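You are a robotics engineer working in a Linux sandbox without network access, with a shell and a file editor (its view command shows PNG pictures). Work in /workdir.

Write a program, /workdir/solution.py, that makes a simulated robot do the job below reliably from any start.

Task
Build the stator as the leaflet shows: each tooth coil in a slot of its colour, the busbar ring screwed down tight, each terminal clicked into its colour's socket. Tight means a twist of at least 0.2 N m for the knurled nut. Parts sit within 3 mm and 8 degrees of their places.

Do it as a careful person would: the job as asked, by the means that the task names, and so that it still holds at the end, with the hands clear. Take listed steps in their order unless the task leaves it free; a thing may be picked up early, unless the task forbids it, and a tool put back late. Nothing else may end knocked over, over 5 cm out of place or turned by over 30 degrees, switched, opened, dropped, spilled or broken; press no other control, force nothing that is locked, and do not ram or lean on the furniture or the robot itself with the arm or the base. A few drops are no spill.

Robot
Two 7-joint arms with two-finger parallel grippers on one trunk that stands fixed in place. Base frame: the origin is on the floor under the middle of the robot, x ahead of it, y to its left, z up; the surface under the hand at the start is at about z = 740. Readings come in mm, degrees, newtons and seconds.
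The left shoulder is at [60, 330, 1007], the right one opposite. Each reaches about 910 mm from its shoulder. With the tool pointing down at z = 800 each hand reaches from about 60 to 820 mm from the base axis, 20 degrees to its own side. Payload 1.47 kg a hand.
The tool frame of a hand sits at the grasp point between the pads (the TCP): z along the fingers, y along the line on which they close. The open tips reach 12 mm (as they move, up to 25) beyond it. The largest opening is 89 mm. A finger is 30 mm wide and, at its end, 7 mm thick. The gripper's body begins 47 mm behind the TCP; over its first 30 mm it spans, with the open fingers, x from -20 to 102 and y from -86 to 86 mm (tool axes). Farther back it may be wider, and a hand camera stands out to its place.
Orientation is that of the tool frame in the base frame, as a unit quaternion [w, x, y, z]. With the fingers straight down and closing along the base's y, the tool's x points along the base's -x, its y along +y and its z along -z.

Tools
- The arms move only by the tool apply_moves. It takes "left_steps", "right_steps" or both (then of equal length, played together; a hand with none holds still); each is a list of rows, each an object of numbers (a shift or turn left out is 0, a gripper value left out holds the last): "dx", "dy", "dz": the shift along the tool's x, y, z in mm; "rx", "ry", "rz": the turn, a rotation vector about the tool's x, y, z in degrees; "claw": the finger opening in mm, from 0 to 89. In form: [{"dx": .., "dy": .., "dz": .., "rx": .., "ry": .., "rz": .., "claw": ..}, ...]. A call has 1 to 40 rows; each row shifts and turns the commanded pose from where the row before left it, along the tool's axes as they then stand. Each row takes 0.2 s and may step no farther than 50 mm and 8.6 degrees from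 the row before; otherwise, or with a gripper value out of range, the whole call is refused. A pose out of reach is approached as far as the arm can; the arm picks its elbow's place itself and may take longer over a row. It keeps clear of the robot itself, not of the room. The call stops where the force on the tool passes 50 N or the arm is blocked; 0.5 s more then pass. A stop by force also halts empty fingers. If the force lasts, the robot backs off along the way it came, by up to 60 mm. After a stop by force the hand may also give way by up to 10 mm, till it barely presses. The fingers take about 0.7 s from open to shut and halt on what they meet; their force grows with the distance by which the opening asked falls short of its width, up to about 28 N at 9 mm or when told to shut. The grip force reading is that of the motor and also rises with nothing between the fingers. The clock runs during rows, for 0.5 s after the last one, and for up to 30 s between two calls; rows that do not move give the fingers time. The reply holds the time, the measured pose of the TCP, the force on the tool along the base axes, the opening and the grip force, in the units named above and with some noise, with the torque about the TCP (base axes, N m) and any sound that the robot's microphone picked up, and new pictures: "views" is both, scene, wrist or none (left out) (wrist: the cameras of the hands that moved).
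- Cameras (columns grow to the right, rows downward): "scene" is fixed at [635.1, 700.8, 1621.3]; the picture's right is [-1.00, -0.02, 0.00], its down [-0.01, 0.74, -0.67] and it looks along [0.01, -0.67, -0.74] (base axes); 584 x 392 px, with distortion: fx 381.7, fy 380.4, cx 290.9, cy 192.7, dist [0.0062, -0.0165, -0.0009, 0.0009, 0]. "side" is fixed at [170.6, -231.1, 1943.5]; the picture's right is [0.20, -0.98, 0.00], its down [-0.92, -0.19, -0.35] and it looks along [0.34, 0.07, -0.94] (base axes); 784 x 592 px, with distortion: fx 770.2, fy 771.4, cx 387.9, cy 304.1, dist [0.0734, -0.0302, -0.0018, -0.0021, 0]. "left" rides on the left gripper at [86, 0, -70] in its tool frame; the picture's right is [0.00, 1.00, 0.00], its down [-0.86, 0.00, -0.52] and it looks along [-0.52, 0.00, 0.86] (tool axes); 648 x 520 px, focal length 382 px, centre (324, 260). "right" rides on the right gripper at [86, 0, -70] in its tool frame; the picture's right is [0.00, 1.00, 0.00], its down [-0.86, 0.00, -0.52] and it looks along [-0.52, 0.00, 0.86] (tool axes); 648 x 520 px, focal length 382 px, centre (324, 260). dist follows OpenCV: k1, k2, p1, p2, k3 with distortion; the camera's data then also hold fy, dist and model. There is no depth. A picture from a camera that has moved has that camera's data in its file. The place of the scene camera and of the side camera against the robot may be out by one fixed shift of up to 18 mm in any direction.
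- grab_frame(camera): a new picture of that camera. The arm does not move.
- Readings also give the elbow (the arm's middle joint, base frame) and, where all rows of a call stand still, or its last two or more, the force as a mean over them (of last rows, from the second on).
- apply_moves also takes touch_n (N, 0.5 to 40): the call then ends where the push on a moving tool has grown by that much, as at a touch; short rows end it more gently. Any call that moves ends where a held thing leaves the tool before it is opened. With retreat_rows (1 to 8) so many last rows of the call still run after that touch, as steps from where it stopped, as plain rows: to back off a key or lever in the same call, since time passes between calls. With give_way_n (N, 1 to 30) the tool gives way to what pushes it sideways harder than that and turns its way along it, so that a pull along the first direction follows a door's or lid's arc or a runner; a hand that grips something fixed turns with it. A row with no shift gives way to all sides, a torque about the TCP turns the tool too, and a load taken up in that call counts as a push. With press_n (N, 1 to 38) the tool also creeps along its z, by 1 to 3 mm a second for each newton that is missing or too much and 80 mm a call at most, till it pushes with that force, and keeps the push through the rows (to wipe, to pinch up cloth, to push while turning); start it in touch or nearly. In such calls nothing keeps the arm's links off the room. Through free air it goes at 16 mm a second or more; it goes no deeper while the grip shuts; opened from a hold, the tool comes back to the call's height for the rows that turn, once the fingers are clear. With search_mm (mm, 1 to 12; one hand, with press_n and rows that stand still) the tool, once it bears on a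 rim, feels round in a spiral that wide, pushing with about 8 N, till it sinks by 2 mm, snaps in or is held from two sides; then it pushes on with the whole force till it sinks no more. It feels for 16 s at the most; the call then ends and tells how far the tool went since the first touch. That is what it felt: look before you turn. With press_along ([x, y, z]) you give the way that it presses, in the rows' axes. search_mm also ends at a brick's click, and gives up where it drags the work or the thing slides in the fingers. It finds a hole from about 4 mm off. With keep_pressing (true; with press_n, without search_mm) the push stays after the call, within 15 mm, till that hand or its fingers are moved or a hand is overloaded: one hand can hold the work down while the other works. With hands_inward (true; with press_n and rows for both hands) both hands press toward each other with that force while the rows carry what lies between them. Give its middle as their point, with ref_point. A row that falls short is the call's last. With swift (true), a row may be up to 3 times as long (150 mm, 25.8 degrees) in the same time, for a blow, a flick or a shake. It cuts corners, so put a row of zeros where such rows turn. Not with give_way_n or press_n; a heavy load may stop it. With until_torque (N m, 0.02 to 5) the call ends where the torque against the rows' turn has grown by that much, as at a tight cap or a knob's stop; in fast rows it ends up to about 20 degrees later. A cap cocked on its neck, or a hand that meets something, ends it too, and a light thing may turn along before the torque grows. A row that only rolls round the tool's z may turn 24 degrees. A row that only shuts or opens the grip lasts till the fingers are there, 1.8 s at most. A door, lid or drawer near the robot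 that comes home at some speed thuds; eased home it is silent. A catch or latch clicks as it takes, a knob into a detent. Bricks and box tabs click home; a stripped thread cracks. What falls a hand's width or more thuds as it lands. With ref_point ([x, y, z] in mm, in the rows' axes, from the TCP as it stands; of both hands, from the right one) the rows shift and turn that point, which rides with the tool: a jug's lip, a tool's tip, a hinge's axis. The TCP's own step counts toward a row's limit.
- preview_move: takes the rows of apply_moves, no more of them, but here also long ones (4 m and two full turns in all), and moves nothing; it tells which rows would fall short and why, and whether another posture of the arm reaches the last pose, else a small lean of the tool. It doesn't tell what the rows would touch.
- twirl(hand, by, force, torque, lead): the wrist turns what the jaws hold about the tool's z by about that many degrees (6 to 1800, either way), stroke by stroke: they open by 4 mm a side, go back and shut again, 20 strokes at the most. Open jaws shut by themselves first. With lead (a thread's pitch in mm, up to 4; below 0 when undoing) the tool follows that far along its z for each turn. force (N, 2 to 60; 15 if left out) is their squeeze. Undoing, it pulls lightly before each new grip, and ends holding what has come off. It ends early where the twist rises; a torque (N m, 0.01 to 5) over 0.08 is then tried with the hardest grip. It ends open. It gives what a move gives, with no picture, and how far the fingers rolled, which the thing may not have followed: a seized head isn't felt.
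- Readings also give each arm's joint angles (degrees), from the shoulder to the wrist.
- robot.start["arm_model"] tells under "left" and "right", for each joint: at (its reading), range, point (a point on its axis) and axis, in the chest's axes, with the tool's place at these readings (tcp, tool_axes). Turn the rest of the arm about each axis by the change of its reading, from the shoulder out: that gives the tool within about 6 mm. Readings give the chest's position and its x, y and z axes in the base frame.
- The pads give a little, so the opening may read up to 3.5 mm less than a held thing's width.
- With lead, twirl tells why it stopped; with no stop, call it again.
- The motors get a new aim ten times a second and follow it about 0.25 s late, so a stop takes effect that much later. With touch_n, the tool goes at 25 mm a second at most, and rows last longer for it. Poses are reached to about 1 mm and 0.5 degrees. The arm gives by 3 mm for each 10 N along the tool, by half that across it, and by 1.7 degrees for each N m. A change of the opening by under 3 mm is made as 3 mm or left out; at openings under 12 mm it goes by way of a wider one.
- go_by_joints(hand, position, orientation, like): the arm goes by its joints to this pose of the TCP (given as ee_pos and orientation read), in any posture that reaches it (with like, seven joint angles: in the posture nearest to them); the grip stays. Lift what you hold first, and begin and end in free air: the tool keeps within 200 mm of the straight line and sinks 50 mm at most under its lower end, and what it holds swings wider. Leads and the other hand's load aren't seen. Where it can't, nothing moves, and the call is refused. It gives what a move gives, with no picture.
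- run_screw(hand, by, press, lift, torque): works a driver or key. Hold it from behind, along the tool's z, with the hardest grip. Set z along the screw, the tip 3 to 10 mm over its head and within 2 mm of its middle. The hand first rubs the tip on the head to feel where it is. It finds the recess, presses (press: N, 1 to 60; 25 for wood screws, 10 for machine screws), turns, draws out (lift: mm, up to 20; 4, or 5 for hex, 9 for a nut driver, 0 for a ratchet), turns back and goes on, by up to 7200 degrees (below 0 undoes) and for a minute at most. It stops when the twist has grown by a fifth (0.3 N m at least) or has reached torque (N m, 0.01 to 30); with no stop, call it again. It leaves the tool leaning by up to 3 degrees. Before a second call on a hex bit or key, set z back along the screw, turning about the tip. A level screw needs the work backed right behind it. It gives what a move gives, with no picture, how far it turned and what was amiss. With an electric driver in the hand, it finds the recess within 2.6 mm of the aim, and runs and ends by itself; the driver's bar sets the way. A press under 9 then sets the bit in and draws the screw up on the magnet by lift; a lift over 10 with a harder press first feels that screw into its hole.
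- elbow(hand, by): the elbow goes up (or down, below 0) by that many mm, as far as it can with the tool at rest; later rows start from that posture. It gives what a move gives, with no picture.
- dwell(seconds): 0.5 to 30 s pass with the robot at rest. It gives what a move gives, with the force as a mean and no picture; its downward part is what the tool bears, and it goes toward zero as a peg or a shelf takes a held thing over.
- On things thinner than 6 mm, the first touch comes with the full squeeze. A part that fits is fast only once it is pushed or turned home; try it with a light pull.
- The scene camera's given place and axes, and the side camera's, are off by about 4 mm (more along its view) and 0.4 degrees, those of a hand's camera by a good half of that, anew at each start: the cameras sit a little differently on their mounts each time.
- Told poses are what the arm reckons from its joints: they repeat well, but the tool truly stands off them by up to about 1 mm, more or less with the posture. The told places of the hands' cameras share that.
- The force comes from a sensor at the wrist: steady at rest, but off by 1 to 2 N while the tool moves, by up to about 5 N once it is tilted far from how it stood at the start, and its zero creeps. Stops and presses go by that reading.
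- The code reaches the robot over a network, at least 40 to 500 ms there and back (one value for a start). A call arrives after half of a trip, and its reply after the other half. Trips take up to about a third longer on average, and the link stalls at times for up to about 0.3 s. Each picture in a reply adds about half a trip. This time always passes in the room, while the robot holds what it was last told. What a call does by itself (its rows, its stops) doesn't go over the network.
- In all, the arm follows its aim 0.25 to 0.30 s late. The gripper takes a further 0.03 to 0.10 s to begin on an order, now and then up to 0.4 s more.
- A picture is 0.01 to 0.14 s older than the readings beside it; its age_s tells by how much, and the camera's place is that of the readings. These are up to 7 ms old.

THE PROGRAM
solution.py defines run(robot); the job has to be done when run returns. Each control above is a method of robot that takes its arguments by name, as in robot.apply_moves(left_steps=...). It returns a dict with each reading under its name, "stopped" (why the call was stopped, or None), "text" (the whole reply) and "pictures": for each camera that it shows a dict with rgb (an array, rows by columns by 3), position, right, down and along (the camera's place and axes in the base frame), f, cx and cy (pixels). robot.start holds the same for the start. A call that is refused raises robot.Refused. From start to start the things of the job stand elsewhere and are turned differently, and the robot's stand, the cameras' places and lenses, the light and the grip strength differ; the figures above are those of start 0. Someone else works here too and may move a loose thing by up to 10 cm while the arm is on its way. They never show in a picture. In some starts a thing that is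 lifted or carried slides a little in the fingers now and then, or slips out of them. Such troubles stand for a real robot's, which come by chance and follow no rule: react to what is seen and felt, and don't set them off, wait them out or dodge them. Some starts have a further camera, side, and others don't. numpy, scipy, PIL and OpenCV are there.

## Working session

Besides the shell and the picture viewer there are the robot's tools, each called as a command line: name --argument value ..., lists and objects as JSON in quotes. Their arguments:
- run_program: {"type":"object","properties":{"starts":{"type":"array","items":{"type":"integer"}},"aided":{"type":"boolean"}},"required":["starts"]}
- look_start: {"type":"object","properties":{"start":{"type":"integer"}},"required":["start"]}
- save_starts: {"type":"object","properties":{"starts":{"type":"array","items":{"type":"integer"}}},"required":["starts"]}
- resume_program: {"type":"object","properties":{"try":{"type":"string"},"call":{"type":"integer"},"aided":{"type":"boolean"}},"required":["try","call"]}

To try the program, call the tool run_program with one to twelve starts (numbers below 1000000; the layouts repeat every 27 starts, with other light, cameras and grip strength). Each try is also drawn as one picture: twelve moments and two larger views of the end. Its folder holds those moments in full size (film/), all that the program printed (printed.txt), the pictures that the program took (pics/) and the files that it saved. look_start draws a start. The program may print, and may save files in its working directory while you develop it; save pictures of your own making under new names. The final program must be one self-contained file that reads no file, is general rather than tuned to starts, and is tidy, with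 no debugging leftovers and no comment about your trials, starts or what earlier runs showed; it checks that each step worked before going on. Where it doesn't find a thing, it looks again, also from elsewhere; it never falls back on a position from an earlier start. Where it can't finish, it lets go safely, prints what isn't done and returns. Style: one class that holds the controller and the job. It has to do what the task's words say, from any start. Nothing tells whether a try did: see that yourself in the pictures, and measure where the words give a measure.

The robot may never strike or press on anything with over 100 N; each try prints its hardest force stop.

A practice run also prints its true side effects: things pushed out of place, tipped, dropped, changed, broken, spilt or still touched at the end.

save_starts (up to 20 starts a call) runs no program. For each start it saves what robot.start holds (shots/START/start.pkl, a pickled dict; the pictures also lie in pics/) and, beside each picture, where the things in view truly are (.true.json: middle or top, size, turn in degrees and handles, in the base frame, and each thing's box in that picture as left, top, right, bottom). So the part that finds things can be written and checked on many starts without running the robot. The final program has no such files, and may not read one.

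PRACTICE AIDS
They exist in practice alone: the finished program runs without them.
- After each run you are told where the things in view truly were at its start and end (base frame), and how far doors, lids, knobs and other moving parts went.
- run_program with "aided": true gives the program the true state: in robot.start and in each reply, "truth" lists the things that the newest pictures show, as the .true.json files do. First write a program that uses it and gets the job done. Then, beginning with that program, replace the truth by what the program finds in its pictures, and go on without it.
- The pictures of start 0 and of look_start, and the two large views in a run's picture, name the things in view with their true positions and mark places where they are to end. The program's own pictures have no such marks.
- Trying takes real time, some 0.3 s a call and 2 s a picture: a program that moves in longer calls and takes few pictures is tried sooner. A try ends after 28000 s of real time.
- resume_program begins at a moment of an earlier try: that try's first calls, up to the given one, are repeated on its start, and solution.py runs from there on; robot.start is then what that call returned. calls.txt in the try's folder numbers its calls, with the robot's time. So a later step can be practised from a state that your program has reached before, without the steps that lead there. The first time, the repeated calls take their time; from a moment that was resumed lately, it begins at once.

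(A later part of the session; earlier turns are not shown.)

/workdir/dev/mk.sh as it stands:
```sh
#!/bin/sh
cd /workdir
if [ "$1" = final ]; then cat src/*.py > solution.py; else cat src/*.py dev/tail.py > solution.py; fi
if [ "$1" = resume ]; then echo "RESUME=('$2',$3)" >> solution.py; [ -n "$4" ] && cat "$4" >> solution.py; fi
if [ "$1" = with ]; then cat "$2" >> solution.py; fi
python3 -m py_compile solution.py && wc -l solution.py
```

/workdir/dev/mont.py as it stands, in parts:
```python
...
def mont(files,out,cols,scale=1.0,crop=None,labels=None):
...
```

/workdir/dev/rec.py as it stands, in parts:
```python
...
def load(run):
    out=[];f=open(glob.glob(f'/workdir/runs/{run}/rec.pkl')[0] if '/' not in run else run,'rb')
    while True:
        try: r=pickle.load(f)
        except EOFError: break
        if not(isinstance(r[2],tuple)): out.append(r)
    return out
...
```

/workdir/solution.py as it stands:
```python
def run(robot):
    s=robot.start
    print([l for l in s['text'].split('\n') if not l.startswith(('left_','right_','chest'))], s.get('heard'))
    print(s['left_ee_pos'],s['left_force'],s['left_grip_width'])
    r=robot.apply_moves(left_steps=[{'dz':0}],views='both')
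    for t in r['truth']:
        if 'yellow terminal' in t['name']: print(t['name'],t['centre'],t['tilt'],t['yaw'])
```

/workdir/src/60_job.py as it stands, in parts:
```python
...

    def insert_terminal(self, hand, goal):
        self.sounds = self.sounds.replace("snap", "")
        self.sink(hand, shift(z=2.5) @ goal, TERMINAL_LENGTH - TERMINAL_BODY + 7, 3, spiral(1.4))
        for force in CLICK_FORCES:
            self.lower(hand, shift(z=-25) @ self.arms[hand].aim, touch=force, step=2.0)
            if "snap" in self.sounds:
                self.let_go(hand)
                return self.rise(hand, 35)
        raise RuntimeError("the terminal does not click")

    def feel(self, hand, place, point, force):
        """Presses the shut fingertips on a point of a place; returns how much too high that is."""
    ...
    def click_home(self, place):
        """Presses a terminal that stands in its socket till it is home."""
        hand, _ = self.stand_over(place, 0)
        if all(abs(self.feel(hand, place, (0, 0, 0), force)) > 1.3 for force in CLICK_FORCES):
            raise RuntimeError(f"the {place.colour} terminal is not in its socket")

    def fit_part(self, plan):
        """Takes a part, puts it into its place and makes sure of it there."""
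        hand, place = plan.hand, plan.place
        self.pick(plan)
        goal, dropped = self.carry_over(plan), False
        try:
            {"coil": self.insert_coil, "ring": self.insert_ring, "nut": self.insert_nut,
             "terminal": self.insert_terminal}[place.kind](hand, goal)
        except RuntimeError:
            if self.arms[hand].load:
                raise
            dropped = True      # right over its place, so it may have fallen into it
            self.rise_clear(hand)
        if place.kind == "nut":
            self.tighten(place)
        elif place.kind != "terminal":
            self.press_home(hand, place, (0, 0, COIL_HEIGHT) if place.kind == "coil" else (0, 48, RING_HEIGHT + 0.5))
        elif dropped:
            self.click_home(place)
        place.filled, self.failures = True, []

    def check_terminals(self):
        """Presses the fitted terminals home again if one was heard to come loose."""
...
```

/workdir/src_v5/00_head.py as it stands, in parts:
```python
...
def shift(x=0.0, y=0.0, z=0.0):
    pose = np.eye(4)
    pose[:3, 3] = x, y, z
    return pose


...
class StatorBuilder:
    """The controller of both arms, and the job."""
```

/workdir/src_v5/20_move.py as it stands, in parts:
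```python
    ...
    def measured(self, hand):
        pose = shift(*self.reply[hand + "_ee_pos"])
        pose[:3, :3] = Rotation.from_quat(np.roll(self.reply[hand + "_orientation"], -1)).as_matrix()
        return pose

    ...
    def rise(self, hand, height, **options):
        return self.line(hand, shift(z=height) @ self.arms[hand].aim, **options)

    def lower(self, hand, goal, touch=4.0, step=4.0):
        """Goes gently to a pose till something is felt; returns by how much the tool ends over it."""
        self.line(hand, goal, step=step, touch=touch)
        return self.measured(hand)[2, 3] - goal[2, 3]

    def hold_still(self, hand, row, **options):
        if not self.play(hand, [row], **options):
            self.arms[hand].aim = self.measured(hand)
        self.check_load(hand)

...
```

```bash
cd /workdir && grep -h -E "insert_terminal|DROOP" runs/035*/log.txt | cut -c1-190; grep -h -B3 -A3 "heard: pop" runs/0*/log.txt | cut -c1-190
```

```text
DBG DROOP 10 terminal blue ([0.2, 1.0, 0.4], 'yaw', None, 'tilt', 3)
360 t=1119 R insert_terminal>sink>line n=1 p=[652.3, -151.0, 878.1] F=[1.8, 0.1, -0.6] w=14.8  
361 t=1121 R insert_terminal>sink>lower>line n=6 p=[651.8, -151.4, 867.6] F=[2.2, -0.3, -0.5] w=14.8 STOP  the force on the tool changed by  
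362 t=1122 R insert_terminal>sink>rise>line n=1 p=[651.9, -151.2, 870.9] F=[2.0, -0.3, -0.7] w=14.8  
363 t=1123 R insert_terminal>sink>line n=1 p=[652.9, -151.8, 870.6] F=[1.9, 0.1, -0.4] w=14.8  
364 t=1124 R insert_terminal>sink>lower>line n=4 p=[653.0, -151.7, 867.6] F=[1.5, -0.2, -0.9] w=14.8 STOP  the force on the tool changed by  
365 t=1126 R insert_terminal>sink>rise>line n=1 p=[653.1, -151.2, 870.9] F=[1.5, 0.0, -0.6] w=14.8  
366 t=1127 R insert_terminal>sink>line n=1 p=[652.4, -150.8, 870.9] F=[1.9, 0.0, -1.1] w=14.8  
367 t=1128 R insert_terminal>sink>lower>line n=4 p=[652.9, -150.2, 868.3] F=[1.8, -0.3, 0.1] w=14.8 STOP  the force on the tool changed by  
368 t=1129 R insert_terminal>sink>rise>line n=1 p=[652.6, -150.1, 871.4] F=[1.7, 0.1, -0.9] w=14.8  
369 t=1130 R insert_terminal>sink>line n=1 p=[651.5, -150.8, 871.3] F=[1.3, -0.3, -0.9] w=14.8  
370 t=1132 R insert_terminal>sink>lower>line n=4 p=[651.2, -150.3, 868.4] F=[1.6, -0.1, -0.7] w=14.8 STOP  the force on the tool changed by  
371 t=1133 R insert_terminal>sink>rise>line n=1 p=[651.1, -150.4, 871.4] F=[1.6, 0.0, -1.2] w=14.8  
372 t=1134 R insert_terminal>sink>line n=1 p=[650.8, -151.2, 871.2] F=[1.8, 0.4, -0.7] w=14.8  
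373 t=1135 R insert_terminal>sink>lower>line n=4 p=[650.9, -151.9, 867.3] F=[2.8, -0.4, -0.4] w=14.8 STOP  the force on the tool changed by  
374 t=1136 R insert_terminal>sink>rise>line n=1 p=[650.5, -151.3, 870.6] F=[1.7, 0.4, -0.9] w=14.8  
375 t=1138 R insert_terminal>sink>line n=1 p=[651.0, -152.8, 870.9] F=[1.3, 0.0, -0.7] w=14.8  
376 t=1139 R insert_terminal>sink>lower>line n=4 p=[651.7, -152.5, 860.3] F=[2.2, 0.5, -0.7] w=14.8  
377 t=1142 R insert_terminal>lower>line n=13 p=[652.1, -151.8, 858.2] F=[2.9, 2.0, -0.4] w=14.8 STOP  the force on the tool changed by  heard: snap
378 t=1143 R insert_terminal>let_go>set_claw n=1 p=[651.0, -152.3, 857.4] F=[1.6, -0.1, -0.3] w=22.9  
379 t=1144 R insert_terminal>rise>line n=2 p=[650.8, -153.3, 892.1] F=[1.5, 0.1, -1.2] w=22.9  
DBG DROOP 0 terminal yellow ([-0.3, -0.3, -1.9], 'yaw', None, 'tilt', 2)
427 t=1246 L insert_terminal>sink>line n=1 p=[652.0, -78.9, 877.5] F=[-0.1, -0.4, 0.2] w=14.8  
428 t=1248 L insert_terminal>sink>lower>line n=6 p=[652.1, -78.7, 862.6] F=[0.3, 0.0, 0.8] w=14.8 STOP  the force on the tool changed by  
429 t=1251 L insert_terminal>lower>line n=13 p=[652.4, -79.0, 861.0] F=[-1.6, 0.8, 1.5] w=14.8 STOP  the force on the tool changed by  heard: snap
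430 t=1252 L insert_terminal>let_go>set_claw n=1 p=[652.6, -79.2, 860.1] F=[0.0, -0.1, 0.0] w=22.9  
431 t=1254 L insert_terminal>rise>line n=2 p=[652.0, -79.1, 895.4] F=[-0.2, -0.4, 0.1] w=22.9  
DBG DROOP -10 terminal red ([0.5, 0.9, 0.4], 'yaw', None, 'tilt', 2)
445 t=1283 L insert_terminal>sink>line n=1 p=[651.0, -46.9, 877.6] F=[-0.2, 0.1, -0.3] w=14.8  
446 t=1285 L insert_terminal>sink>lower>line n=6 p=[652.0, -47.1, 866.0] F=[0.4, -0.2, -0.1] w=14.8 STOP  the force on the tool changed by  
447 t=1286 L insert_terminal>sink>lower>line n=3 p=[651.9, -47.3, 861.2] F=[1.0, 1.2, 0.2] w=14.8  
448 t=1290 L insert_terminal>lower>line n=13 p=[652.3, -47.6, 858.7] F=[-0.3, 1.3, 0.9] w=14.8 STOP  the force on the tool changed by  heard: snap
449 t=1291 L insert_terminal>let_go>set_claw n=1 p=[651.7, -47.3, 857.6] F=[0.0, -0.1, 0.2] w=22.4  
450 t=1292 L insert_terminal>rise>line n=2 p=[651.4, -47.6, 892.4] F=[-0.3, 0.2, -0.3] w=22.4  
384 t=911 L fill>fit_terminal>let_go>set_claw n=1 p=[643.1, -0.7, 858.3] F=[0.5, 0.1, -0.9] w=22.7  
385 t=912 L fill>fit_terminal>rise>line n=2 p=[641.8, 0.3, 877.1] F=[0.5, 0.0, -0.4] w=22.7  
386 t=913 L fill>pick>travel>rise_clear>rise>line n=1 p=[642.0, 0.8, 879.1] F=[0.0, 0.3, -1.1] w=22.7  
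387 t=915 L fill>pick>travel>swing n=0 p=[684.0, 47.0, 891.4] F=[0.5, 0.0, -1.0] w=22.7  heard: pop
388 t=917 L fill>pick>travel>swing n=0 p=[744.8, 106.4, 895.4] F=[0.4, -0.2, -1.2] w=22.7  
389 t=919 L fill>pick>line n=3 p=[745.2, 106.5, 820.4] F=[0.7, -0.1, -1.0] w=88.8  
390 t=921 L fill>pick>snap n=1 p=[745.4, 106.5, 819.4] F=[0.7, 0.1, -1.0] w=88.8  
```

```bash
cd /workdir && cat src/*.py > solution.py && cat >> solution.py <<'E'


def run(robot):
    b=StatorBuilder.__new__(StatorBuilder);b.robot=robot;b.reply=robot.start;b.sounds=''
    b.arms={'left':Record(load=None,parked=False,aim=b.measured('left'))}
    def show(tag):
        r=b.reply;print(tag,r['left_ee_pos'],r['left_force'],r['left_grip_width'],r.get('heard'),(r['stopped'] or '')[:50],[(t['centre'],t['tilt']) for t in r.get('truth',[]) if 'yellow terminal' in t['name']])
    for i in range(9):
        b.rise('left',1.2);show('up')
    b.hold_still('left',{'dz':0},views='both');show('end')
E
```

```text
(no output)
```

resume_program --try "034_start1000" --call 423 --aided true

```text
start 1000: the program ran to its end; ended at 1210 s after 10 calls; force stops 0; side effects: st yellow is still touched; picture: runs/039_start1000/film.png
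truly, at the start (base frame, mm): red tooth coil middle [723.0, -69.0, 771.0], turned -118.0 degrees; yellow tooth coil middle [431.0, -272.0, 771.0], turned 28.0 degrees; blue tooth coil middle [736.0, 372.0, 771.0], turned -153.0 degrees; red tooth coil middle [730.0, -155.0, 771.0], turned 24.0 degrees; yellow tooth coil middle [562.0, 337.0, 771.0], turned -7.0 degrees; blue tooth coil middle [615.0, 271.0, 771.0], turned -83.0 degrees; red tooth coil middle [747.0, 18.0, 771.0], turned -159.0 degrees; yellow tooth coil middle [567.0, 79.0, 771.0], turned -97.0 degrees; blue tooth coil middle [666.0, -278.0, 771.0], turned -65.0 degrees; busbar ring middle [721.0, -458.0, 746.0], turned -88.0 degrees; knurled nut middle [451.0, 90.0, 747.0], turned -138.0 degrees; knurled nut middle [481.0, 180.0, 747.0], turned -14.0 degrees; red terminal middle [591.0, 439.0, 747.0], turned -38.0 degrees; yellow terminal middle [634.0, 90.0, 747.0], turned -119.0 degrees; blue terminal middle [802.0, 197.0, 747.0], turned -137.0 degrees; terminal holder middle [715.0, 160.0, 747.0], turned -90.0 degrees
truly, at the end (base frame, mm): red tooth coil middle [556.0, -139.0, 785.0], turned -118.0 degrees; yellow tooth coil middle [537.0, -84.0, 785.0], turned 160.0 degrees; blue tooth coil middle [588.0, -54.0, 785.0], turned 79.0 degrees; red tooth coil middle [557.0, -60.0, 785.0], turned 120.0 degrees; yellow tooth coil middle [616.0, -70.0, 785.0], turned 41.0 degrees; blue tooth coil middle [537.0, -116.0, 785.0], turned -160.0 degrees; red tooth coil middle [627.0, -100.0, 785.0], turned 0.0 degrees; yellow tooth coil middle [588.0, -145.0, 785.0], turned -80.0 degrees; blue tooth coil middle [616.0, -129.0, 785.0], turned -41.0 degrees; busbar ring middle [594.0, -105.0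, 822.0], turned -90.0 degrees; knurled nut middle [580.0, -10.0, 835.0], turned 166.0 degrees; knurled nut middle [580.0, -200.0, 835.0], turned -88.0 degrees; red terminal middle [591.0, 439.0, 747.0], turned -38.0 degrees; yellow terminal middle [652.0, -99.0, 845.0], turned 91.0 degrees; blue terminal middle [653.0, -132.0, 835.0], turned -111.0 degrees; leaflet middle [912.0, -99.0, 873.0], turned -90.0 degrees
up [652.5, -79.8, 857.8] [2.0, -2.7, 0.9] 14.8 None  [([653.0, -100.0, 835.0], 0)]
up [652.5, -79.8, 857.8] [2.9, -3.2, -0.3] 14.8 None  [([653.0, -99.0, 835.0], 0)]
up [652.3, -79.1, 861.0] [1.9, -2.7, 0.8] 14.8 None  [([653.0, -99.0, 839.0], 2)]
up [652.2, -79.2, 860.7] [3.1, -3.5, -0.6] 14.8 None  [([653.0, -99.0, 838.0], 2)]
up [652.1, -79.2, 860.9] [3.5, -3.8, -1.6] 14.8 None  [([652.0, -99.0, 838.0], 2)]
up [651.8, -78.7, 865.3] [0.2, -0.2, -0.2] 14.8 None  [([652.0, -99.0, 843.0], 4)]
up [651.8, -78.8, 865.3] [-0.2, 0.0, -0.3] 14.8 None  [([652.0, -99.0, 843.0], 4)]
up [652.0, -78.6, 866.5] [0.0, -0.3, -0.2] 14.8 None  [([652.0, -99.0, 844.0], 4)]
up [651.9, -78.8, 868.0] [0.1, -0.2, -0.1] 14.8 None  [([652.0, -99.0, 846.0], 4)]
end [651.9, -78.8, 867.9] [0.0, -0.2, -0.3] 14.8 None  [([652.0, -99.0, 845.0], 4)]
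```

```bash
cd /workdir && cat src/*.py > solution.py && cat >> solution.py <<'E'


def run(robot):
    b=StatorBuilder.__new__(StatorBuilder);b.robot=robot;b.reply=robot.start;b.sounds=''
    b.arms={'left':Record(load=None,parked=False,aim=b.measured('left'))}
    def show(tag):
        r=b.reply;print(tag,r['left_ee_pos'],r['left_force'],r['left_grip_width'],r.get('heard'),(r['stopped'] or '')[:20],[(t['centre'],t['tilt']) for t in r.get('truth',[]) if 'yellow terminal' in t['name']])
    for up,force in ((5,27),(5,32),(8,27),(8,27)):
        b.rise('left',up);show('up')
        b.lower('left',shift(z=-25)@b.arms['left'].aim,touch=force,step=2.0);show('push')
        if 'snap' in b.sounds: break
E
```

```text
(no output)
```

resume_program --try "034_start1000" --call 421 --aided true

```text
start 1000: the program ran to its end; ended at 1196 s after 2 calls; force stops 0; side effects: st ring is still touched; st yellow is still touched; picture: runs/040_start1000/film.png
truly, at the start (base frame, mm): red tooth coil middle [723.0, -69.0, 771.0], turned -118.0 degrees; yellow tooth coil middle [431.0, -272.0, 771.0], turned 28.0 degrees; blue tooth coil middle [736.0, 372.0, 771.0], turned -153.0 degrees; red tooth coil middle [730.0, -155.0, 771.0], turned 24.0 degrees; yellow tooth coil middle [562.0, 337.0, 771.0], turned -7.0 degrees; blue tooth coil middle [615.0, 271.0, 771.0], turned -83.0 degrees; red tooth coil middle [747.0, 18.0, 771.0], turned -159.0 degrees; yellow tooth coil middle [567.0, 79.0, 771.0], turned -97.0 degrees; blue tooth coil middle [666.0, -278.0, 771.0], turned -65.0 degrees; busbar ring middle [721.0, -458.0, 746.0], turned -88.0 degrees; knurled nut middle [451.0, 90.0, 747.0], turned -138.0 degrees; knurled nut middle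 [481.0, 180.0, 747.0], turned -14.0 degrees; red terminal middle [591.0, 439.0, 747.0], turned -38.0 degrees; yellow terminal middle [634.0, 90.0, 747.0], turned -119.0 degrees; blue terminal middle [802.0, 197.0, 747.0], turned -137.0 degrees; terminal holder middle [715.0, 160.0, 747.0], turned -90.0 degrees
truly, at the end (base frame, mm): red tooth coil middle [556.0, -139.0, 785.0], turned -118.0 degrees; yellow tooth coil middle [537.0, -84.0, 785.0], turned 160.0 degrees; blue tooth coil middle [588.0, -54.0, 785.0], turned 79.0 degrees; red tooth coil middle [557.0, -60.0, 785.0], turned 120.0 degrees; yellow tooth coil middle [616.0, -70.0, 785.0], turned 41.0 degrees; blue tooth coil middle [537.0, -116.0, 785.0], turned -160.0 degrees; red tooth coil middle [627.0, -100.0, 785.0], turned 0.0 degrees; yellow tooth coil middle [588.0, -145.0, 785.0], turned -80.0 degrees; blue tooth coil middle [616.0, -129.0, 785.0], turned -41.0 degrees; busbar ring middle [594.0, -105.0, 822.0], turned -90.0 degrees; knurled nut middle [580.0, -10.0, 835.0], turned 166.0 degrees; knurled nut middle [580.0, -200.0, 835.0], turned -88.0 degrees; red terminal middle [591.0, 439.0, 747.0], turned -38.0 degrees; yellow terminal middle [653.0, -100.0, 835.0], turned 91.0 degrees; blue terminal middle [653.0, -132.0, 835.0], turned -111.0 degrees; leaflet middle [912.0, -99.0, 873.0], turned -90.0 degrees
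up [652.2, -79.2, 861.9] [1.7, -2.2, -0.5] 14.8 None  [([653.0, -99.0, 839.0], 2)]
push [652.6, -80.0, 857.7] [-0.4, -1.1, 2.1] 14.8 snap stopped in row 13 (l [([653.0, -100.0, 835.0], 0)]
```

```bash
cd /workdir && python3 - <<'E'
def sub(p,a,b):
    s=open(p).read();assert s.count(a)==1,(p,a,s.count(a));open(p,'w').write(s.replace(a,b))
sub('src/60_job.py','''    def insert_terminal(self, hand, goal):
        self.sounds = self.sounds.replace("snap", "")
''','''    def insert_terminal(self, hand, goal):
        """Only the click tells that a terminal is fast: askew, it can get past the catch without one."""
        self.sounds = self.sounds.replace("snap", "")
''')
sub('src/60_job.py','''                return self.rise(hand, 35)
        raise RuntimeError("the terminal does not click")
''','''                return self.rise(hand, 35)
            self.rise(hand, 5)
        raise RuntimeError("the terminal does not click")
''')
sub('src/60_job.py','''        elif dropped:
            self.click_home(place)
''','''        elif dropped:
            self.click_home(place)
            if "snap" not in self.sounds:
                raise RuntimeError("the terminal does not click")
''')
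E
grep -h -E "insert_terminal>lower" runs/02[0-9]*/log.txt runs/03*/log.txt | awk '{print ($0 ~ /snap/) ? "snap":"none"}' | sort | uniq -c; grep -E "insert_terminal>lower" runs/02[0-9]*/log.txt runs/03*/log.txt | grep -v snap | cut -c1-150 | head; dev/mk.sh final
```

```text
      2 none
    139 snap
runs/021_start11/log.txt:375 t=977 L insert_terminal>lower>line n=13 p=[658.5, 17.9, 858.1] F=[-0.6, 0.1, 2.7] w=14.8 STOP  the force on the tool chan
runs/024_start17/log.txt:413 t=1060 L insert_terminal>lower>line n=13 p=[658.3, -30.4, 859.0] F=[-1.4, 0.1, 3.2] w=14.7 STOP  the force on the tool ch
1650 solution.py
```

run_program --starts '[1010,1011,1012,1013,1014,1015,1016,1017,1018,1019,1020,1021]'

```text
start 1010: the program ran to its end; ended at 1320 s after 374 calls; force stops 0; side effects: none; picture: runs/041_start1010/film.png
truly, at the start (base frame, mm): red tooth coil middle [637.0, 168.0, 771.0], turned 63.0 degrees; yellow tooth coil middle [545.0, -198.0, 771.0], turned -129.0 degrees; blue tooth coil middle [644.0, 317.0, 771.0], turned 118.0 degrees; red tooth coil middle [788.0, -303.0, 771.0], turned -141.0 degrees; yellow tooth coil middle [569.0, 203.0, 771.0], turned -146.0 degrees; blue tooth coil middle [772.0, 326.0, 771.0], turned -88.0 degrees; red tooth coil middle [469.0, 251.0, 771.0], turned 56.0 degrees; yellow tooth coil middle [778.0, 229.0, 771.0], turned 150.0 degrees; blue tooth coil middle [436.0, -152.0, 771.0], turned 91.0 degrees; busbar ring middle [608.0, -416.0, 746.0], turned -70.0 degrees; knurled nut middle [651.0, 232.0, 747.0], turned 55.0 degrees; knurled nut middle [664.0, 376.0, 747.0], turned 7.0 degrees; red terminal middle [537.0, 272.0, 747.0], turned 11.0 degrees; yellow terminal middle [630.0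, 481.0, 747.0], turned 90.0 degrees; blue terminal middle [721.0, 127.0, 747.0], turned -159.0 degrees
truly, at the end (base frame, mm): red tooth coil middle [627.0, 0.0, 785.0], turned 0.0 degrees; yellow tooth coil middle [588.0, -45.0, 785.0], turned -79.0 degrees; blue tooth coil middle [588.0, 45.0, 785.0], turned 80.0 degrees; red tooth coil middle [556.0, -40.0, 785.0], turned -119.0 degrees; yellow tooth coil middle [537.0, 16.0, 785.0], turned 160.0 degrees; blue tooth coil middle [615.0, -30.0, 785.0], turned -40.0 degrees; red tooth coil middle [557.0, 40.0, 785.0], turned 122.0 degrees; yellow tooth coil middle [616.0, 30.0, 785.0], turned 40.0 degrees; blue tooth coil middle [537.0, -16.0, 785.0], turned -161.0 degrees; busbar ring middle [593.0, -4.0, 822.0], turned -90.0 degrees; knurled nut middle [580.0, -100.0, 835.0], turned 12.0 degrees; knurled nut middle [580.0, 90.0, 835.0], turned -36.0 degrees; red terminal middle [652.0, 33.0, 835.0], turned 129.0 degrees; yellow terminal middle [652.0, 1.0, 835.0], turned 69.0 degrees; blue terminal middle [652.0, -31.0, 835.0], turned -68.0 degrees
The stator is built.

start 1011: the program ran to its end; ended at 1003 s after 366 calls; force stops 0; side effects: none; picture: runs/041_start1011/film.png
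truly, at the start (base frame, mm): red tooth coil middle [555.0, 211.0, 771.0], turned 90.0 degrees; yellow tooth coil middle [483.0, -173.0, 771.0], turned -177.0 degrees; blue tooth coil middle [561.0, 281.0, 771.0], turned 138.0 degrees; red tooth coil middle [490.0, -264.0, 771.0], turned -55.0 degrees; yellow tooth coil middle [683.0, 504.0, 771.0], turned -68.0 degrees; blue tooth coil middle [714.0, 199.0, 771.0], turned -44.0 degrees; red tooth coil middle [602.0, 383.0, 771.0], turned -146.0 degrees; yellow tooth coil middle [513.0, 502.0, 771.0], turned -42.0 degrees; blue tooth coil middle [490.0, -116.0, 771.0], turned 135.0 degrees; busbar ring middle [691.0, -127.0, 746.0], turned 85.0 degrees; knurled nut middle [377.0, 157.0, 747.0], turned -104.0 degrees; knurled nut middle [786.0, 162.0, 747.0], turned 143.0 degrees; red terminal middle [634.0, 205.0, 747.0], turned -117.0 degrees; yellow terminal middle [749.0, 103.0, 747.0], turned -142.0 degrees; blue terminal middle [691.0, 426.0, 747.0], turned -144.0 degrees
truly, at the end (base frame, mm): red tooth coil middle [557.0, 90.0, 785.0], turned 119.0 degrees; yellow tooth coil middle [537.0, 65.0, 785.0], turned 158.0 degrees; blue tooth coil middle [588.0, 95.0, 785.0], turned 80.0 degrees; red tooth coil middle [627.0, 50.0, 785.0], turned 0.0 degrees; yellow tooth coil middle [588.0, 5.0, 785.0], turned -80.0 degrees; blue tooth coil middle [615.0, 20.0, 785.0], turned -38.0 degrees; red tooth coil middle [557.0, 10.0, 785.0], turned -120.0 degrees; yellow tooth coil middle [616.0, 80.0, 785.0], turned 41.0 degrees; blue tooth coil middle [537.0, 34.0, 785.0], turned -162.0 degrees; busbar ring middle [593.0, 45.0, 822.0], turned -90.0 degrees; knurled nut middle [580.0, -50.0, 835.0], turned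 -159.0 degrees; knurled nut middle [580.0, 140.0, 835.0], turned 135.0 degrees; red terminal middle [652.0, 82.0, 835.0], turned 81.0 degrees; yellow terminal middle [652.0, 50.0, 835.0], turned 53.0 degrees; blue terminal middle [652.0, 18.0, 835.0], turned -137.0 degrees
The stator is built.

start 1012: the program ran to its end; ended at 1054 s after 423 calls; force stops 0; side effects: none; picture: runs/041_start1012/film.png
truly, at the start (base frame, mm): red tooth coil middle [460.0, -60.0, 771.0], turned -121.0 degrees; yellow tooth coil middle [683.0, -195.0, 771.0], turned 144.0 degrees; blue tooth coil middle [666.0, 321.0, 771.0], turned 1.0 degrees; red tooth coil middle [816.0, -88.0, 771.0], turned -73.0 degrees; yellow tooth coil middle [424.0, 300.0, 771.0], turned 152.0 degrees; blue tooth coil middle [498.0, 242.0, 771.0], turned -161.0 degrees; red tooth coil middle [604.0, 354.0, 771.0], turned -63.0 degrees; yellow tooth coil middle [669.0, 247.0, 771.0], turned 21.0 degrees; blue tooth coil middle [654.0, -258.0, 771.0], turned -152.0 degrees; busbar ring middle [772.0, -429.0, 746.0], turned -47.0 degrees; knurled nut middle [732.0, 323.0, 747.0], turned 34.0 degrees; knurled nut middle [854.0, 244.0, 747.0], turned 175.0 degrees; red terminal middle [476.0, 399.0, 747.0], turned -55.0 degrees; yellow terminal middle [876.0, 313.0, 747.0], turned 122.0 degrees; blue terminal middle [643.0, 438.0, 747.0], turned -2.0 degrees
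truly, at the end (base frame, mm): red tooth coil middle [607.0, -10.0, 785.0], turned 120.0 degrees; yellow tooth coil middle [586.0, -34.0, 785.0], turned 160.0 degrees; blue tooth coil middle [638.0, -5.0, 785.0], turned 80.0 degrees; red tooth coil middle [676.0, -50.0, 785.0], turned 1.0 degrees; yellow tooth coil middle [665.0, -20.0, 785.0], turned 40.0 degrees; blue tooth coil middle [587.0, -65.0, 785.0], turned -158.0 degrees; red tooth coil middle [607.0, -90.0, 785.0], turned -120.0 degrees; yellow tooth coil middle [638.0, -96.0, 785.0], turned -81.0 degrees; blue tooth coil middle [666.0, -79.0, 785.0], turned -41.0 degrees; busbar ring middle [643.0, -55.0, 822.0], turned -90.0 degrees; knurled nut middle [630.0, 40.0, 835.0], turned -18.0 degrees; knurled nut middle [630.0, -150.0, 835.0], turned 40.0 degrees; red terminal middle [702.0, -18.0, 835.0], turned 90.0 degrees; yellow terminal middle [702.0, -50.0, 835.0], turned 147.0 degrees; blue terminal middle [702.0, -82.0, 835.0], turned -70.0 degrees
The stator is built.

start 1013: the program ran to its end; ended at 1072 s after 384 calls; force stops 0; side effects: none; picture: runs/041_start1013/film.png
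truly, at the start (base frame, mm): red tooth coil middle [706.0, -36.0, 771.0], turned 155.0 degrees; yellow tooth coil middle [715.0, -184.0, 771.0], turned -87.0 degrees; blue tooth coil middle [584.0, 388.0, 771.0], turned -60.0 degrees; red tooth coil middle [408.0, -351.0, 771.0], turned -69.0 degrees; yellow tooth coil middle [491.0, 181.0, 771.0], turned 53.0 degrees; blue tooth coil middle [549.0, 212.0, 771.0], turned 176.0 degrees; red tooth coil middle [771.0, 41.0, 771.0], turned -133.0 degrees; yellow tooth coil middle [719.0, 297.0, 771.0], turned 144.0 degrees; blue tooth coil middle [545.0, -435.0, 771.0], turned 13.0 degrees; busbar ring middle [710.0, -360.0, 746.0], turned -79.0 degrees; knurled nut middle [850.0, 164.0, 747.0], turned 66.0 degrees; knurled nut middle [622.0, 165.0, 747.0], turned -164.0 degrees; red terminal middle [656.0, 236.0, 747.0], turned -107.0 degrees; yellow terminal middle [546.0, 80.0, 747.0], turned 105.0 degrees; blue terminal middle [420.0, 301.0, 747.0], turned -142.0 degrees
truly, at the end (base frame, mm): red tooth coil middle [557.0, -60.0, 785.0], turned 121.0 degrees; yellow tooth coil middle [588.0, -145.0, 785.0], turned -80.0 degrees; blue tooth coil middle [536.0, -116.0, 785.0], turned -160.0 degrees; red tooth coil middle [557.0, -140.0, 785.0], turned -120.0 degrees; yellow tooth coil middle [537.0, -84.0, 785.0], turned 160.0 degrees; blue tooth coil middle [616.0, -130.0, 785.0], turned -40.0 degrees; red tooth coil middle [626.0, -99.0, 785.0], turned -1.0 degrees; yellow tooth coil middle [616.0, -70.0, 785.0], turned 40.0 degrees; blue tooth coil middle [588.0, -54.0, 785.0], turned 79.0 degrees; busbar ring middle [593.0, -104.0, 822.0], turned -90.0 degrees; knurled nut middle [580.0, -200.0, 835.0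], turned -52.0 degrees; knurled nut middle [580.0, -10.0, 835.0], turned 156.0 degrees; red terminal middle [652.0, -67.0, 835.0], turned 88.0 degrees; yellow terminal middle [652.0, -99.0, 835.0], turned 122.0 degrees; blue terminal middle [653.0, -131.0, 835.0], turned -166.0 degrees
The stator is built.

start 1014: the program ran to its end; ended at 1433 s after 537 calls; force stops 0; side effects: none; picture: runs/041_start1014/film.png
truly, at the start (base frame, mm): red tooth coil middle [400.0, 363.0, 771.0], turned 110.0 degrees; yellow tooth coil middle [744.0, -105.0, 771.0], turned 126.0 degrees; blue tooth coil middle [548.0, 307.0, 771.0], turned 30.0 degrees; red tooth coil middle [576.0, -219.0, 771.0], turned 66.0 degrees; yellow tooth coil middle [665.0, 523.0, 771.0], turned -114.0 degrees; blue tooth coil middle [590.0, 228.0, 771.0], turned -113.0 degrees; red tooth coil middle [688.0, 372.0, 771.0], turned -105.0 degrees; yellow tooth coil middle [870.0, 317.0, 771.0], turned 39.0 degrees; blue tooth coil middle [403.0, -91.0, 771.0], turned 128.0 degrees; busbar ring middle [629.0, -389.0, 746.0], turned -157.0 degrees; knurled nut middle [556.0, 138.0, 747.0], turned 74.0 degrees; knurled nut middle [794.0, 346.0, 747.0], turned 113.0 degrees; red terminal middle [721.0, 131.0, 747.0], turned 65.0 degrees; yellow terminal middle [730.0, 20.0, 747.0], turned 132.0 degrees; blue terminal middle [466.0, 306.0, 747.0], turned -27.0 degrees; terminal holder middle [715.0, 260.0, 747.0], turned -90.0 degrees
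truly, at the end (base frame, mm): red tooth coil middle [626.0, 0.0, 785.0], turned 1.0 degrees; yellow tooth coil middle [537.0, 16.0, 785.0], turned 160.0 degrees; blue tooth coil middle [616.0, -29.0, 785.0], turned -40.0 degrees; red tooth coil middle [557.0, 40.0, 785.0], turned 120.0 degrees; yellow tooth coil middle [588.0, -45.0, 785.0], turned -80.0 degrees; blue tooth coil middle [537.0, -16.0, 785.0], turned -160.0 degrees; red tooth coil middle [557.0, -40.0, 785.0], turned -122.0 degrees; yellow tooth coil middle [615.0, 30.0, 785.0], turned 40.0 degrees; blue tooth coil middle [588.0, 46.0, 785.0], turned 79.0 degrees; busbar ring middle [593.0, -5.0, 822.0], turned -90.0 degrees; knurled nut middle [580.0, 90.0, 835.0], turned 4.0 degrees; knurled nut middle [580.0, -100.0, 835.0], turned 34.0 degrees; red terminal middle [652.0, 32.0, 835.0], turned 166.0 degrees; yellow terminal middle [652.0, 0.0, 835.0], turned 148.0 degrees; blue terminal middle [652.0, -32.0, 835.0], turned -69.0 degrees
Trouble: the coil slipped out of the fingers
Trouble: the coil slipped out of the fingers
Trouble: the coil slipped out of the fingers
Trouble: the coil slipped out of the fingers
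Trouble: the coil does not lie as it was last seen
Trouble: the coil slipped out of the fingers
The stator is built.

start 1015: the program ran to its end; ended at 1013 s after 387 calls; force stops 0; side effects: none; picture: runs/041_start1015/film.png
truly, at the start (base frame, mm): red tooth coil middle [737.0, 228.0, 771.0], turned 165.0 degrees; yellow tooth coil middle [394.0, 47.0, 771.0], turned 53.0 degrees; blue tooth coil middle [388.0, 242.0, 771.0], turned 57.0 degrees; red tooth coil middle [553.0, -111.0, 771.0], turned -89.0 degrees; yellow tooth coil middle [614.0, 590.0, 771.0], turned -86.0 degrees; blue tooth coil middle [503.0, 556.0, 771.0], turned 19.0 degrees; red tooth coil middle [733.0, 49.0, 771.0], turned -77.0 degrees; yellow tooth coil middle [876.0, 421.0, 771.0], turned -27.0 degrees; blue tooth coil middle [764.0, -29.0, 771.0], turned -31.0 degrees; busbar ring middle [703.0, -204.0, 746.0], turned -88.0 degrees; knurled nut middle [555.0, 307.0, 747.0], turned 53.0 degrees; knurled nut middle [469.0, 492.0, 747.0], turned -114.0 degrees; red terminal middle [643.0, 295.0, 747.0], turned -69.0 degrees; yellow terminal middle [446.0, 290.0, 747.0], turned 155.0 degrees; blue terminal middle [811.0, 381.0, 747.0], turned -33.0 degrees; terminal holder middle [715.0, 360.0, 747.0], turned -90.0 degrees
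truly, at the end (base frame, mm): red tooth coil middle [557.0, 140.0, 785.0], turned 120.0 degrees; yellow tooth coil middle [616.0, 130.0, 785.0], turned 41.0 degrees; blue tooth coil middle [588.0, 146.0, 785.0], turned 80.0 degrees; red tooth coil middle [557.0, 60.0, 785.0], turned -120.0 degrees; yellow tooth coil middle [588.0, 54.0, 785.0], turned -79.0 degrees; blue tooth coil middle [537.0, 84.0, 785.0], turned -161.0 degrees; red tooth coil middle [626.0, 100.0, 785.0], turned 0.0 degrees; yellow tooth coil middle [536.0, 115.0, 785.0], turned 158.0 degrees; blue tooth coil middle [615.0, 71.0, 785.0], turned -40.0 degrees; busbar ring middle [593.0, 96.0, 822.0], turned -90.0 degrees; knurled nut middle [580.0, 190.0, 835.0], turned 12.0 degrees; knurled nut middle [580.0, 0.0, 835.0], turned 176.0 degrees; red terminal middle [652.0, 133.0, 835.0], turned 91.0 degrees; yellow terminal middle [652.0, 101.0, 835.0], turned 81.0 degrees; blue terminal middle [652.0, 69.0, 835.0], turned -120.0 degrees
The stator is built.

start 1016: the program ran to its end; ended at 1234 s after 419 calls; force stops 0; side effects: none; picture: runs/041_start1016/film.png
truly, at the start (base frame, mm): red tooth coil middle [486.0, 391.0, 771.0], turned -106.0 degrees; yellow tooth coil middle [772.0, -68.0, 771.0], turned 39.0 degrees; blue tooth coil middle [862.0, 293.0, 771.0], turned -102.0 degrees; red tooth coil middle [746.0, -9.0, 771.0], turned -81.0 degrees; yellow tooth coil middle [721.0, 388.0, 771.0], turned 31.0 degrees; blue tooth coil middle [393.0, 89.0, 771.0], turned 88.0 degrees; red tooth coil middle [601.0, 449.0, 771.0], turned 58.0 degrees; yellow tooth coil middle [483.0, 335.0, 771.0], turned 117.0 degrees; blue tooth coil middle [468.0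, -280.0, 771.0], turned -60.0 degrees; busbar ring middle [651.0, -325.0, 746.0], turned -92.0 degrees; knurled nut middle [387.0, 22.0, 747.0], turned -51.0 degrees; knurled nut middle [775.0, 68.0, 747.0], turned 167.0 degrees; red terminal middle [662.0, 390.0, 747.0], turned -171.0 degrees; yellow terminal middle [621.0, 234.0, 747.0], turned -61.0 degrees; blue terminal middle [695.0, 0.0, 747.0], turned -90.0 degrees
truly, at the end (base frame, mm): red tooth coil middle [557.0, -90.0, 785.0], turned -120.0 degrees; yellow tooth coil middle [588.0, -95.0, 785.0], turned -80.0 degrees; blue tooth coil middle [537.0, -66.0, 785.0], turned -161.0 degrees; red tooth coil middle [626.0, -50.0, 785.0], turned 0.0 degrees; yellow tooth coil middle [537.0, -34.0, 785.0], turned 162.0 degrees; blue tooth coil middle [588.0, -4.0, 785.0], turned 80.0 degrees; red tooth coil middle [557.0, -10.0, 785.0], turned 121.0 degrees; yellow tooth coil middle [615.0, -20.0, 785.0], turned 40.0 degrees; blue tooth coil middle [616.0, -80.0, 785.0], turned -39.0 degrees; busbar ring middle [593.0, -54.0, 822.0], turned -90.0 degrees; knurled nut middle [580.0, 40.0, 835.0], turned -90.0 degrees; knurled nut middle [580.0, -150.0, 835.0], turned 53.0 degrees; red terminal middle [652.0, -17.0, 835.0], turned 106.0 degrees; yellow terminal middle [652.0, -49.0, 835.0], turned 76.0 degrees; blue terminal middle [652.0, -81.0, 835.0], turned -132.0 degrees
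The stator is built.

start 1017: the program ran to its end; ended at 1234 s after 492 calls; force stops 0; side effects: none; picture: runs/041_start1017/film.png
truly, at the start (base frame, mm): red tooth coil middle [731.0, 211.0, 771.0], turned 125.0 degrees; yellow tooth coil middle [540.0, -218.0, 771.0], turned -76.0 degrees; blue tooth coil middle [546.0, 440.0, 771.0], turned -33.0 degrees; red tooth coil middle [432.0, -53.0, 771.0], turned -112.0 degrees; yellow tooth coil middle [460.0, 451.0, 771.0], turned -128.0 degrees; blue tooth coil middle [415.0, 199.0, 771.0], turned -138.0 degrees; red tooth coil middle [742.0, 117.0, 771.0], turned 100.0 degrees; yellow tooth coil middle [792.0, 390.0, 771.0], turned -164.0 degrees; blue tooth coil middle [745.0, 25.0, 771.0], turned 101.0 degrees; busbar ring middle [754.0, -238.0, 746.0], turned -77.0 degrees; knurled nut middle [461.0, 251.0, 747.0], turned 107.0 degrees; knurled nut middle [579.0, 548.0, 747.0], turned -37.0 degrees; red terminal middle [544.0, 266.0, 747.0], turned 7.0 degrees; yellow terminal middle [696.0, 543.0, 747.0], turned -89.0 degrees; blue terminal middle [779.0, 262.0, 747.0], turned -168.0 degrees
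truly, at the end (base frame, mm): red tooth coil middle [557.0, 140.0, 785.0], turned 121.0 degrees; yellow tooth coil middle [587.0, 55.0, 785.0], turned -78.0 degrees; blue tooth coil middle [616.0, 70.0, 785.0], turned -40.0 degrees; red tooth coil middle [557.0, 60.0, 785.0], turned -120.0 degrees; yellow tooth coil middle [536.0, 116.0, 785.0], turned 159.0 degrees; blue tooth coil middle [537.0, 84.0, 785.0], turned -160.0 degrees; red tooth coil middle [626.0, 100.0, 785.0], turned 1.0 degrees; yellow tooth coil middle [616.0, 130.0, 785.0], turned 41.0 degrees; blue tooth coil middle [588.0, 146.0, 785.0], turned 80.0 degrees; busbar ring middle [593.0, 96.0, 822.0], turned -90.0 degrees; knurled nut middle [580.0, 0.0, 835.0], turned 25.0 degrees; knurled nut middle [580.0, 190.0, 835.0], turned -92.0 degrees; red terminal middle [652.0, 133.0, 835.0], turned 166.0 degrees; yellow terminal middle [652.0, 101.0, 835.0], turned 80.0 degrees; blue terminal middle [652.0, 69.0, 835.0], turned 26.0 degrees
Trouble: the coil slipped out of the fingers
Trouble: a finger met something on its way down to the ring
Trouble: the terminal slipped out of the fingers
The stator is built.

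start 1018: the program ran to its end; ended at 1124 s after 409 calls; force stops 0; side effects: none; picture: runs/041_start1018/film.png
truly, at the start (base frame, mm): red tooth coil middle [370.0, 256.0, 771.0], turned 22.0 degrees; yellow tooth coil middle [516.0, -313.0, 771.0], turned 9.0 degrees; blue tooth coil middle [677.0, 268.0, 771.0], turned -20.0 degrees; red tooth coil middle [648.0, -444.0, 771.0], turned 122.0 degrees; yellow tooth coil middle [461.0, -79.0, 771.0], turned 87.0 degrees; blue tooth coil middle [683.0, 350.0, 771.0], turned 164.0 degrees; red tooth coil middle [581.0, 378.0, 771.0], turned -105.0 degrees; yellow tooth coil middle [623.0, 85.0, 771.0], turned -54.0 degrees; blue tooth coil middle [560.0, -400.0, 771.0], turned -122.0 degrees; busbar ring middle [866.0, -399.0, 746.0], turned 103.0 degrees; knurled nut middle [470.0, 68.0, 747.0], turned -127.0 degrees; knurled nut middle [787.0, 232.0, 747.0], turned -62.0 degrees; red terminal middle [764.0, 340.0, 747.0], turned -34.0 degrees; yellow terminal middle [717.0, -51.0, 747.0], turned 107.0 degrees; blue terminal middle [619.0, 282.0, 747.0], turned -76.0 degrees
truly, at the end (base frame, mm): red tooth coil middle [557.0, -140.0, 785.0], turned -122.0 degrees; yellow tooth coil middle [588.0, -145.0, 785.0], turned -80.0 degrees; blue tooth coil middle [536.0, -116.0, 785.0], turned -160.0 degrees; red tooth coil middle [557.0, -60.0, 785.0], turned 120.0 degrees; yellow tooth coil middle [537.0, -84.0, 785.0], turned 160.0 degrees; blue tooth coil middle [588.0, -54.0, 785.0], turned 80.0 degrees; red tooth coil middle [627.0, -100.0, 785.0], turned 0.0 degrees; yellow tooth coil middle [616.0, -70.0, 785.0], turned 41.0 degrees; blue tooth coil middle [616.0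, -129.0, 785.0], turned -41.0 degrees; busbar ring middle [593.0, -104.0, 822.0], turned -90.0 degrees; knurled nut middle [580.0, -10.0, 835.0], turned -153.0 degrees; knurled nut middle [580.0, -200.0, 835.0], turned -144.0 degrees; red terminal middle [652.0, -67.0, 835.0], turned 91.0 degrees; yellow terminal middle [652.0, -99.0, 835.0], turned 82.0 degrees; blue terminal middle [652.0, -131.0, 835.0], turned -163.0 degrees
Trouble: the coil slipped out of the fingers
Trouble: the coil does not lie as it was last seen
The stator is built.

start 1019: the program ran to its end; ended at 1415 s after 466 calls; force stops 0; side effects: none; picture: runs/041_start1019/film.png
truly, at the start (base frame, mm): red tooth coil middle [509.0, 192.0, 771.0], turned 152.0 degrees; yellow tooth coil middle [436.0, -374.0, 771.0], turned -70.0 degrees; blue tooth coil middle [874.0, 278.0, 771.0], turned -16.0 degrees; red tooth coil middle [743.0, -123.0, 771.0], turned -34.0 degrees; yellow tooth coil middle [781.0, 225.0, 771.0], turned -133.0 degrees; blue tooth coil middle [635.0, 227.0, 771.0], turned -157.0 degrees; red tooth coil middle [503.0, 248.0, 771.0], turned 40.0 degrees; yellow tooth coil middle [464.0, 478.0, 771.0], turned -42.0 degrees; blue tooth coil middle [559.0, -254.0, 771.0], turned 11.0 degrees; busbar ring middle [718.0, -334.0, 746.0], turned -91.0 degrees; knurled nut middle [733.0, 416.0, 747.0], turned 164.0 degrees; knurled nut middle [572.0, 494.0, 747.0], turned 129.0 degrees; red terminal middle [791.0, 338.0, 747.0], turned 148.0 degrees; yellow terminal middle [767.0, 135.0, 747.0], turned -80.0 degrees; blue terminal middle [672.0, 163.0, 747.0], turned 35.0 degrees
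truly, at the end (base frame, mm): red tooth coil middle [557.0, -40.0, 785.0], turned -119.0 degrees; yellow tooth coil middle [588.0, -45.0, 785.0], turned -80.0 degrees; blue tooth coil middle [616.0, -30.0, 785.0], turned -40.0 degrees; red tooth coil middle [557.0, 40.0, 785.0], turned 121.0 degrees; yellow tooth coil middle [615.0, 30.0, 785.0], turned 39.0 degrees; blue tooth coil middle [537.0, -16.0, 785.0], turned -160.0 degrees; red tooth coil middle [627.0, 0.0, 785.0], turned 0.0 degrees; yellow tooth coil middle [536.0, 16.0, 785.0], turned 159.0 degrees; blue tooth coil middle [588.0, 45.0, 785.0], turned 80.0 degrees; busbar ring middle [593.0, -5.0, 822.0], turned -90.0 degrees; knurled nut middle [580.0, -100.0, 835.0], turned 92.0 degrees; knurled nut middle [580.0, 90.0, 835.0], turned 56.0 degrees; red terminal middle [652.0, 33.0, 835.0], turned 78.0 degrees; yellow terminal middle [652.0, 1.0, 835.0], turned 64.0 degrees; blue terminal middle [652.0, -31.0, 835.0], turned -55.0 degrees
Trouble: the coil slipped out of the fingers
Trouble: the nut slipped out of the fingers
Trouble: the terminal has shifted in the fingers
The stator is built.

start 1020: the program ran to its end; ended at 1087 s after 446 calls; force stops 0; side effects: none; picture: runs/041_start1020/film.png
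truly, at the start (base frame, mm): red tooth coil middle [635.0, 281.0, 771.0], turned -37.0 degrees; yellow tooth coil middle [565.0, -95.0, 771.0], turned 15.0 degrees; blue tooth coil middle [597.0, 633.0, 771.0], turned 69.0 degrees; red tooth coil middle [618.0, -251.0, 771.0], turned 84.0 degrees; yellow tooth coil middle [540.0, 536.0, 771.0], turned -120.0 degrees; blue tooth coil middle [499.0, 395.0, 771.0], turned -4.0 degrees; red tooth coil middle [762.0, 4.0, 771.0], turned -115.0 degrees; yellow tooth coil middle [779.0, 126.0, 771.0], turned -89.0 degrees; blue tooth coil middle [624.0, -74.0, 771.0], turned 130.0 degrees; busbar ring middle [799.0, -284.0, 746.0], turned 45.0 degrees; knurled nut middle [651.0, 431.0, 747.0], turned 92.0 degrees; knurled nut middle [505.0, 481.0, 747.0], turned -19.0 degrees; red terminal middle [725.0, 102.0, 747.0], turned 2.0 degrees; yellow terminal middle [719.0, 489.0, 747.0], turned -152.0 degrees; blue terminal middle [741.0, 198.0, 747.0], turned -136.0 degrees; terminal holder middle [715.0, 360.0, 747.0], turned -90.0 degrees
truly, at the end (base frame, mm): red tooth coil middle [557.0, 60.0, 785.0], turned -121.0 degrees; yellow tooth coil middle [615.0, 130.0, 785.0], turned 38.0 degrees; blue tooth coil middle [615.0, 71.0, 785.0], turned -40.0 degrees; red tooth coil middle [557.0, 140.0, 785.0], turned 121.0 degrees; yellow tooth coil middle [588.0, 55.0, 785.0], turned -80.0 degrees; blue tooth coil middle [588.0, 146.0, 785.0], turned 80.0 degrees; red tooth coil middle [626.0, 100.0, 785.0], turned 0.0 degrees; yellow tooth coil middle [536.0, 116.0, 785.0], turned 160.0 degrees; blue tooth coil middle [537.0, 85.0, 785.0], turned -159.0 degrees; busbar ring middle [593.0, 96.0, 822.0], turned -90.0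 degrees; knurled nut middle [580.0, 190.0, 835.0], turned 37.0 degrees; knurled nut middle [580.0, 0.0, 835.0], turned -89.0 degrees; red terminal middle [652.0, 133.0, 835.0], turned 47.0 degrees; yellow terminal middle [652.0, 101.0, 835.0], turned 44.0 degrees; blue terminal middle [652.0, 69.0, 835.0], turned 77.0 degrees
Trouble: a finger met something on its way down to the ring
The stator is built.

start 1021: the program ran to its end; ended at 1216 s after 394 calls; force stops 0; side effects: none; picture: runs/041_start1021/film.png
truly, at the start (base frame, mm): red tooth coil middle [662.0, 187.0, 771.0], turned 138.0 degrees; yellow tooth coil middle [584.0, -122.0, 771.0], turned 113.0 degrees; blue tooth coil middle [433.0, 174.0, 771.0], turned -17.0 degrees; red tooth coil middle [486.0, -308.0, 771.0], turned 60.0 degrees; yellow tooth coil middle [439.0, 287.0, 771.0], turned -180.0 degrees; blue tooth coil middle [560.0, 378.0, 771.0], turned -148.0 degrees; red tooth coil middle [648.0, 521.0, 771.0], turned 19.0 degrees; yellow tooth coil middle [650.0, 469.0, 771.0], turned 84.0 degrees; blue tooth coil middle [416.0, -55.0, 771.0], turned -40.0 degrees; busbar ring middle [825.0, -284.0, 746.0], turned 107.0 degrees; knurled nut middle [606.0, 315.0, 747.0], turned 14.0 degrees; knurled nut middle [786.0, 404.0, 747.0], turned 53.0 degrees; red terminal middle [427.0, 114.0, 747.0], turned -135.0 degrees; yellow terminal middle [586.0, 234.0, 747.0], turned -21.0 degrees; blue terminal middle [735.0, 438.0, 747.0], turned 78.0 degrees
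truly, at the end (base frame, mm): red tooth coil middle [627.0, 50.0, 785.0], turned 0.0 degrees; yellow tooth coil middle [537.0, 67.0, 785.0], turned 162.0 degrees; blue tooth coil middle [588.0, 96.0, 785.0], turned 79.0 degrees; red tooth coil middle [557.0, 90.0, 785.0], turned 120.0 degrees; yellow tooth coil middle [588.0, 5.0, 785.0], turned -80.0 degrees; blue tooth coil middle [537.0, 35.0, 785.0], turned -159.0 degrees; red tooth coil middle [557.0, 10.0, 785.0], turned -122.0 degrees; yellow tooth coil middle [616.0, 80.0, 785.0], turned 41.0 degrees; blue tooth coil middle [615.0, 21.0, 785.0], turned -39.0 degrees; busbar ring middle [594.0, 45.0, 822.0], turned -90.0 degrees; knurled nut middle [580.0, 140.0, 835.0], turned -24.0 degrees; knurled nut middle [580.0, -50.0, 835.0], turned -1.0 degrees; red terminal middle [652.0, 83.0, 835.0], turned 91.0 degrees; yellow terminal middle [653.0, 51.0, 835.0], turned 170.0 degrees; blue terminal middle [653.0, 19.0, 835.0], turned -121.0 degrees
Trouble: the coil slipped out of the fingers
Trouble: the coil does not lie as it was last seen
The stator is built.
```

```bash
cd /workdir && cp solution.py final_v1.py && python3 - <<'E'
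import glob,json,cv2,numpy as np,sys
sys.path.insert(0,'dev');from mont import mont
ims=[];lab=[]
for run,c in (('041_start1017',(754,-238)),('041_start1020',(799,-284))):
    F=sorted(glob.glob(f'runs/{run}/pics/*_right.json'))
    got=[]
    for f in F:
        j=json.load(open(f));p=j.get('position')
        n=int(f.split('/')[-1][:3])
        if n>200 and np.hypot(p[0]-c[0],p[1]-c[1])<260 and p[1]<-100: got.append((n,f,p))
    print(run,[(n,np.round(p).tolist()) for n,f,p in got])
    for n,f,p in got[:4]: ims.append(cv2.imread(f[:-4]+'png'));lab.append(f'{run[-4:]} {n}')
mont(ims,'/tmp/m.png',4,0.52,None,lab)
E
```

```text
041_start1017 [(217, [621.0, -191.0, 935.0]), (337, [802.0, -305.0, 946.0])]
041_start1020 [(257, [700.0, -451.0, 1216.0]), (263, [701.0, -151.0, 1216.0]), (301, [803.0, -197.0, 963.0]), (309, [761.0, -258.0, 1076.0]), (312, [784.0, -224.0, 944.0])]
```

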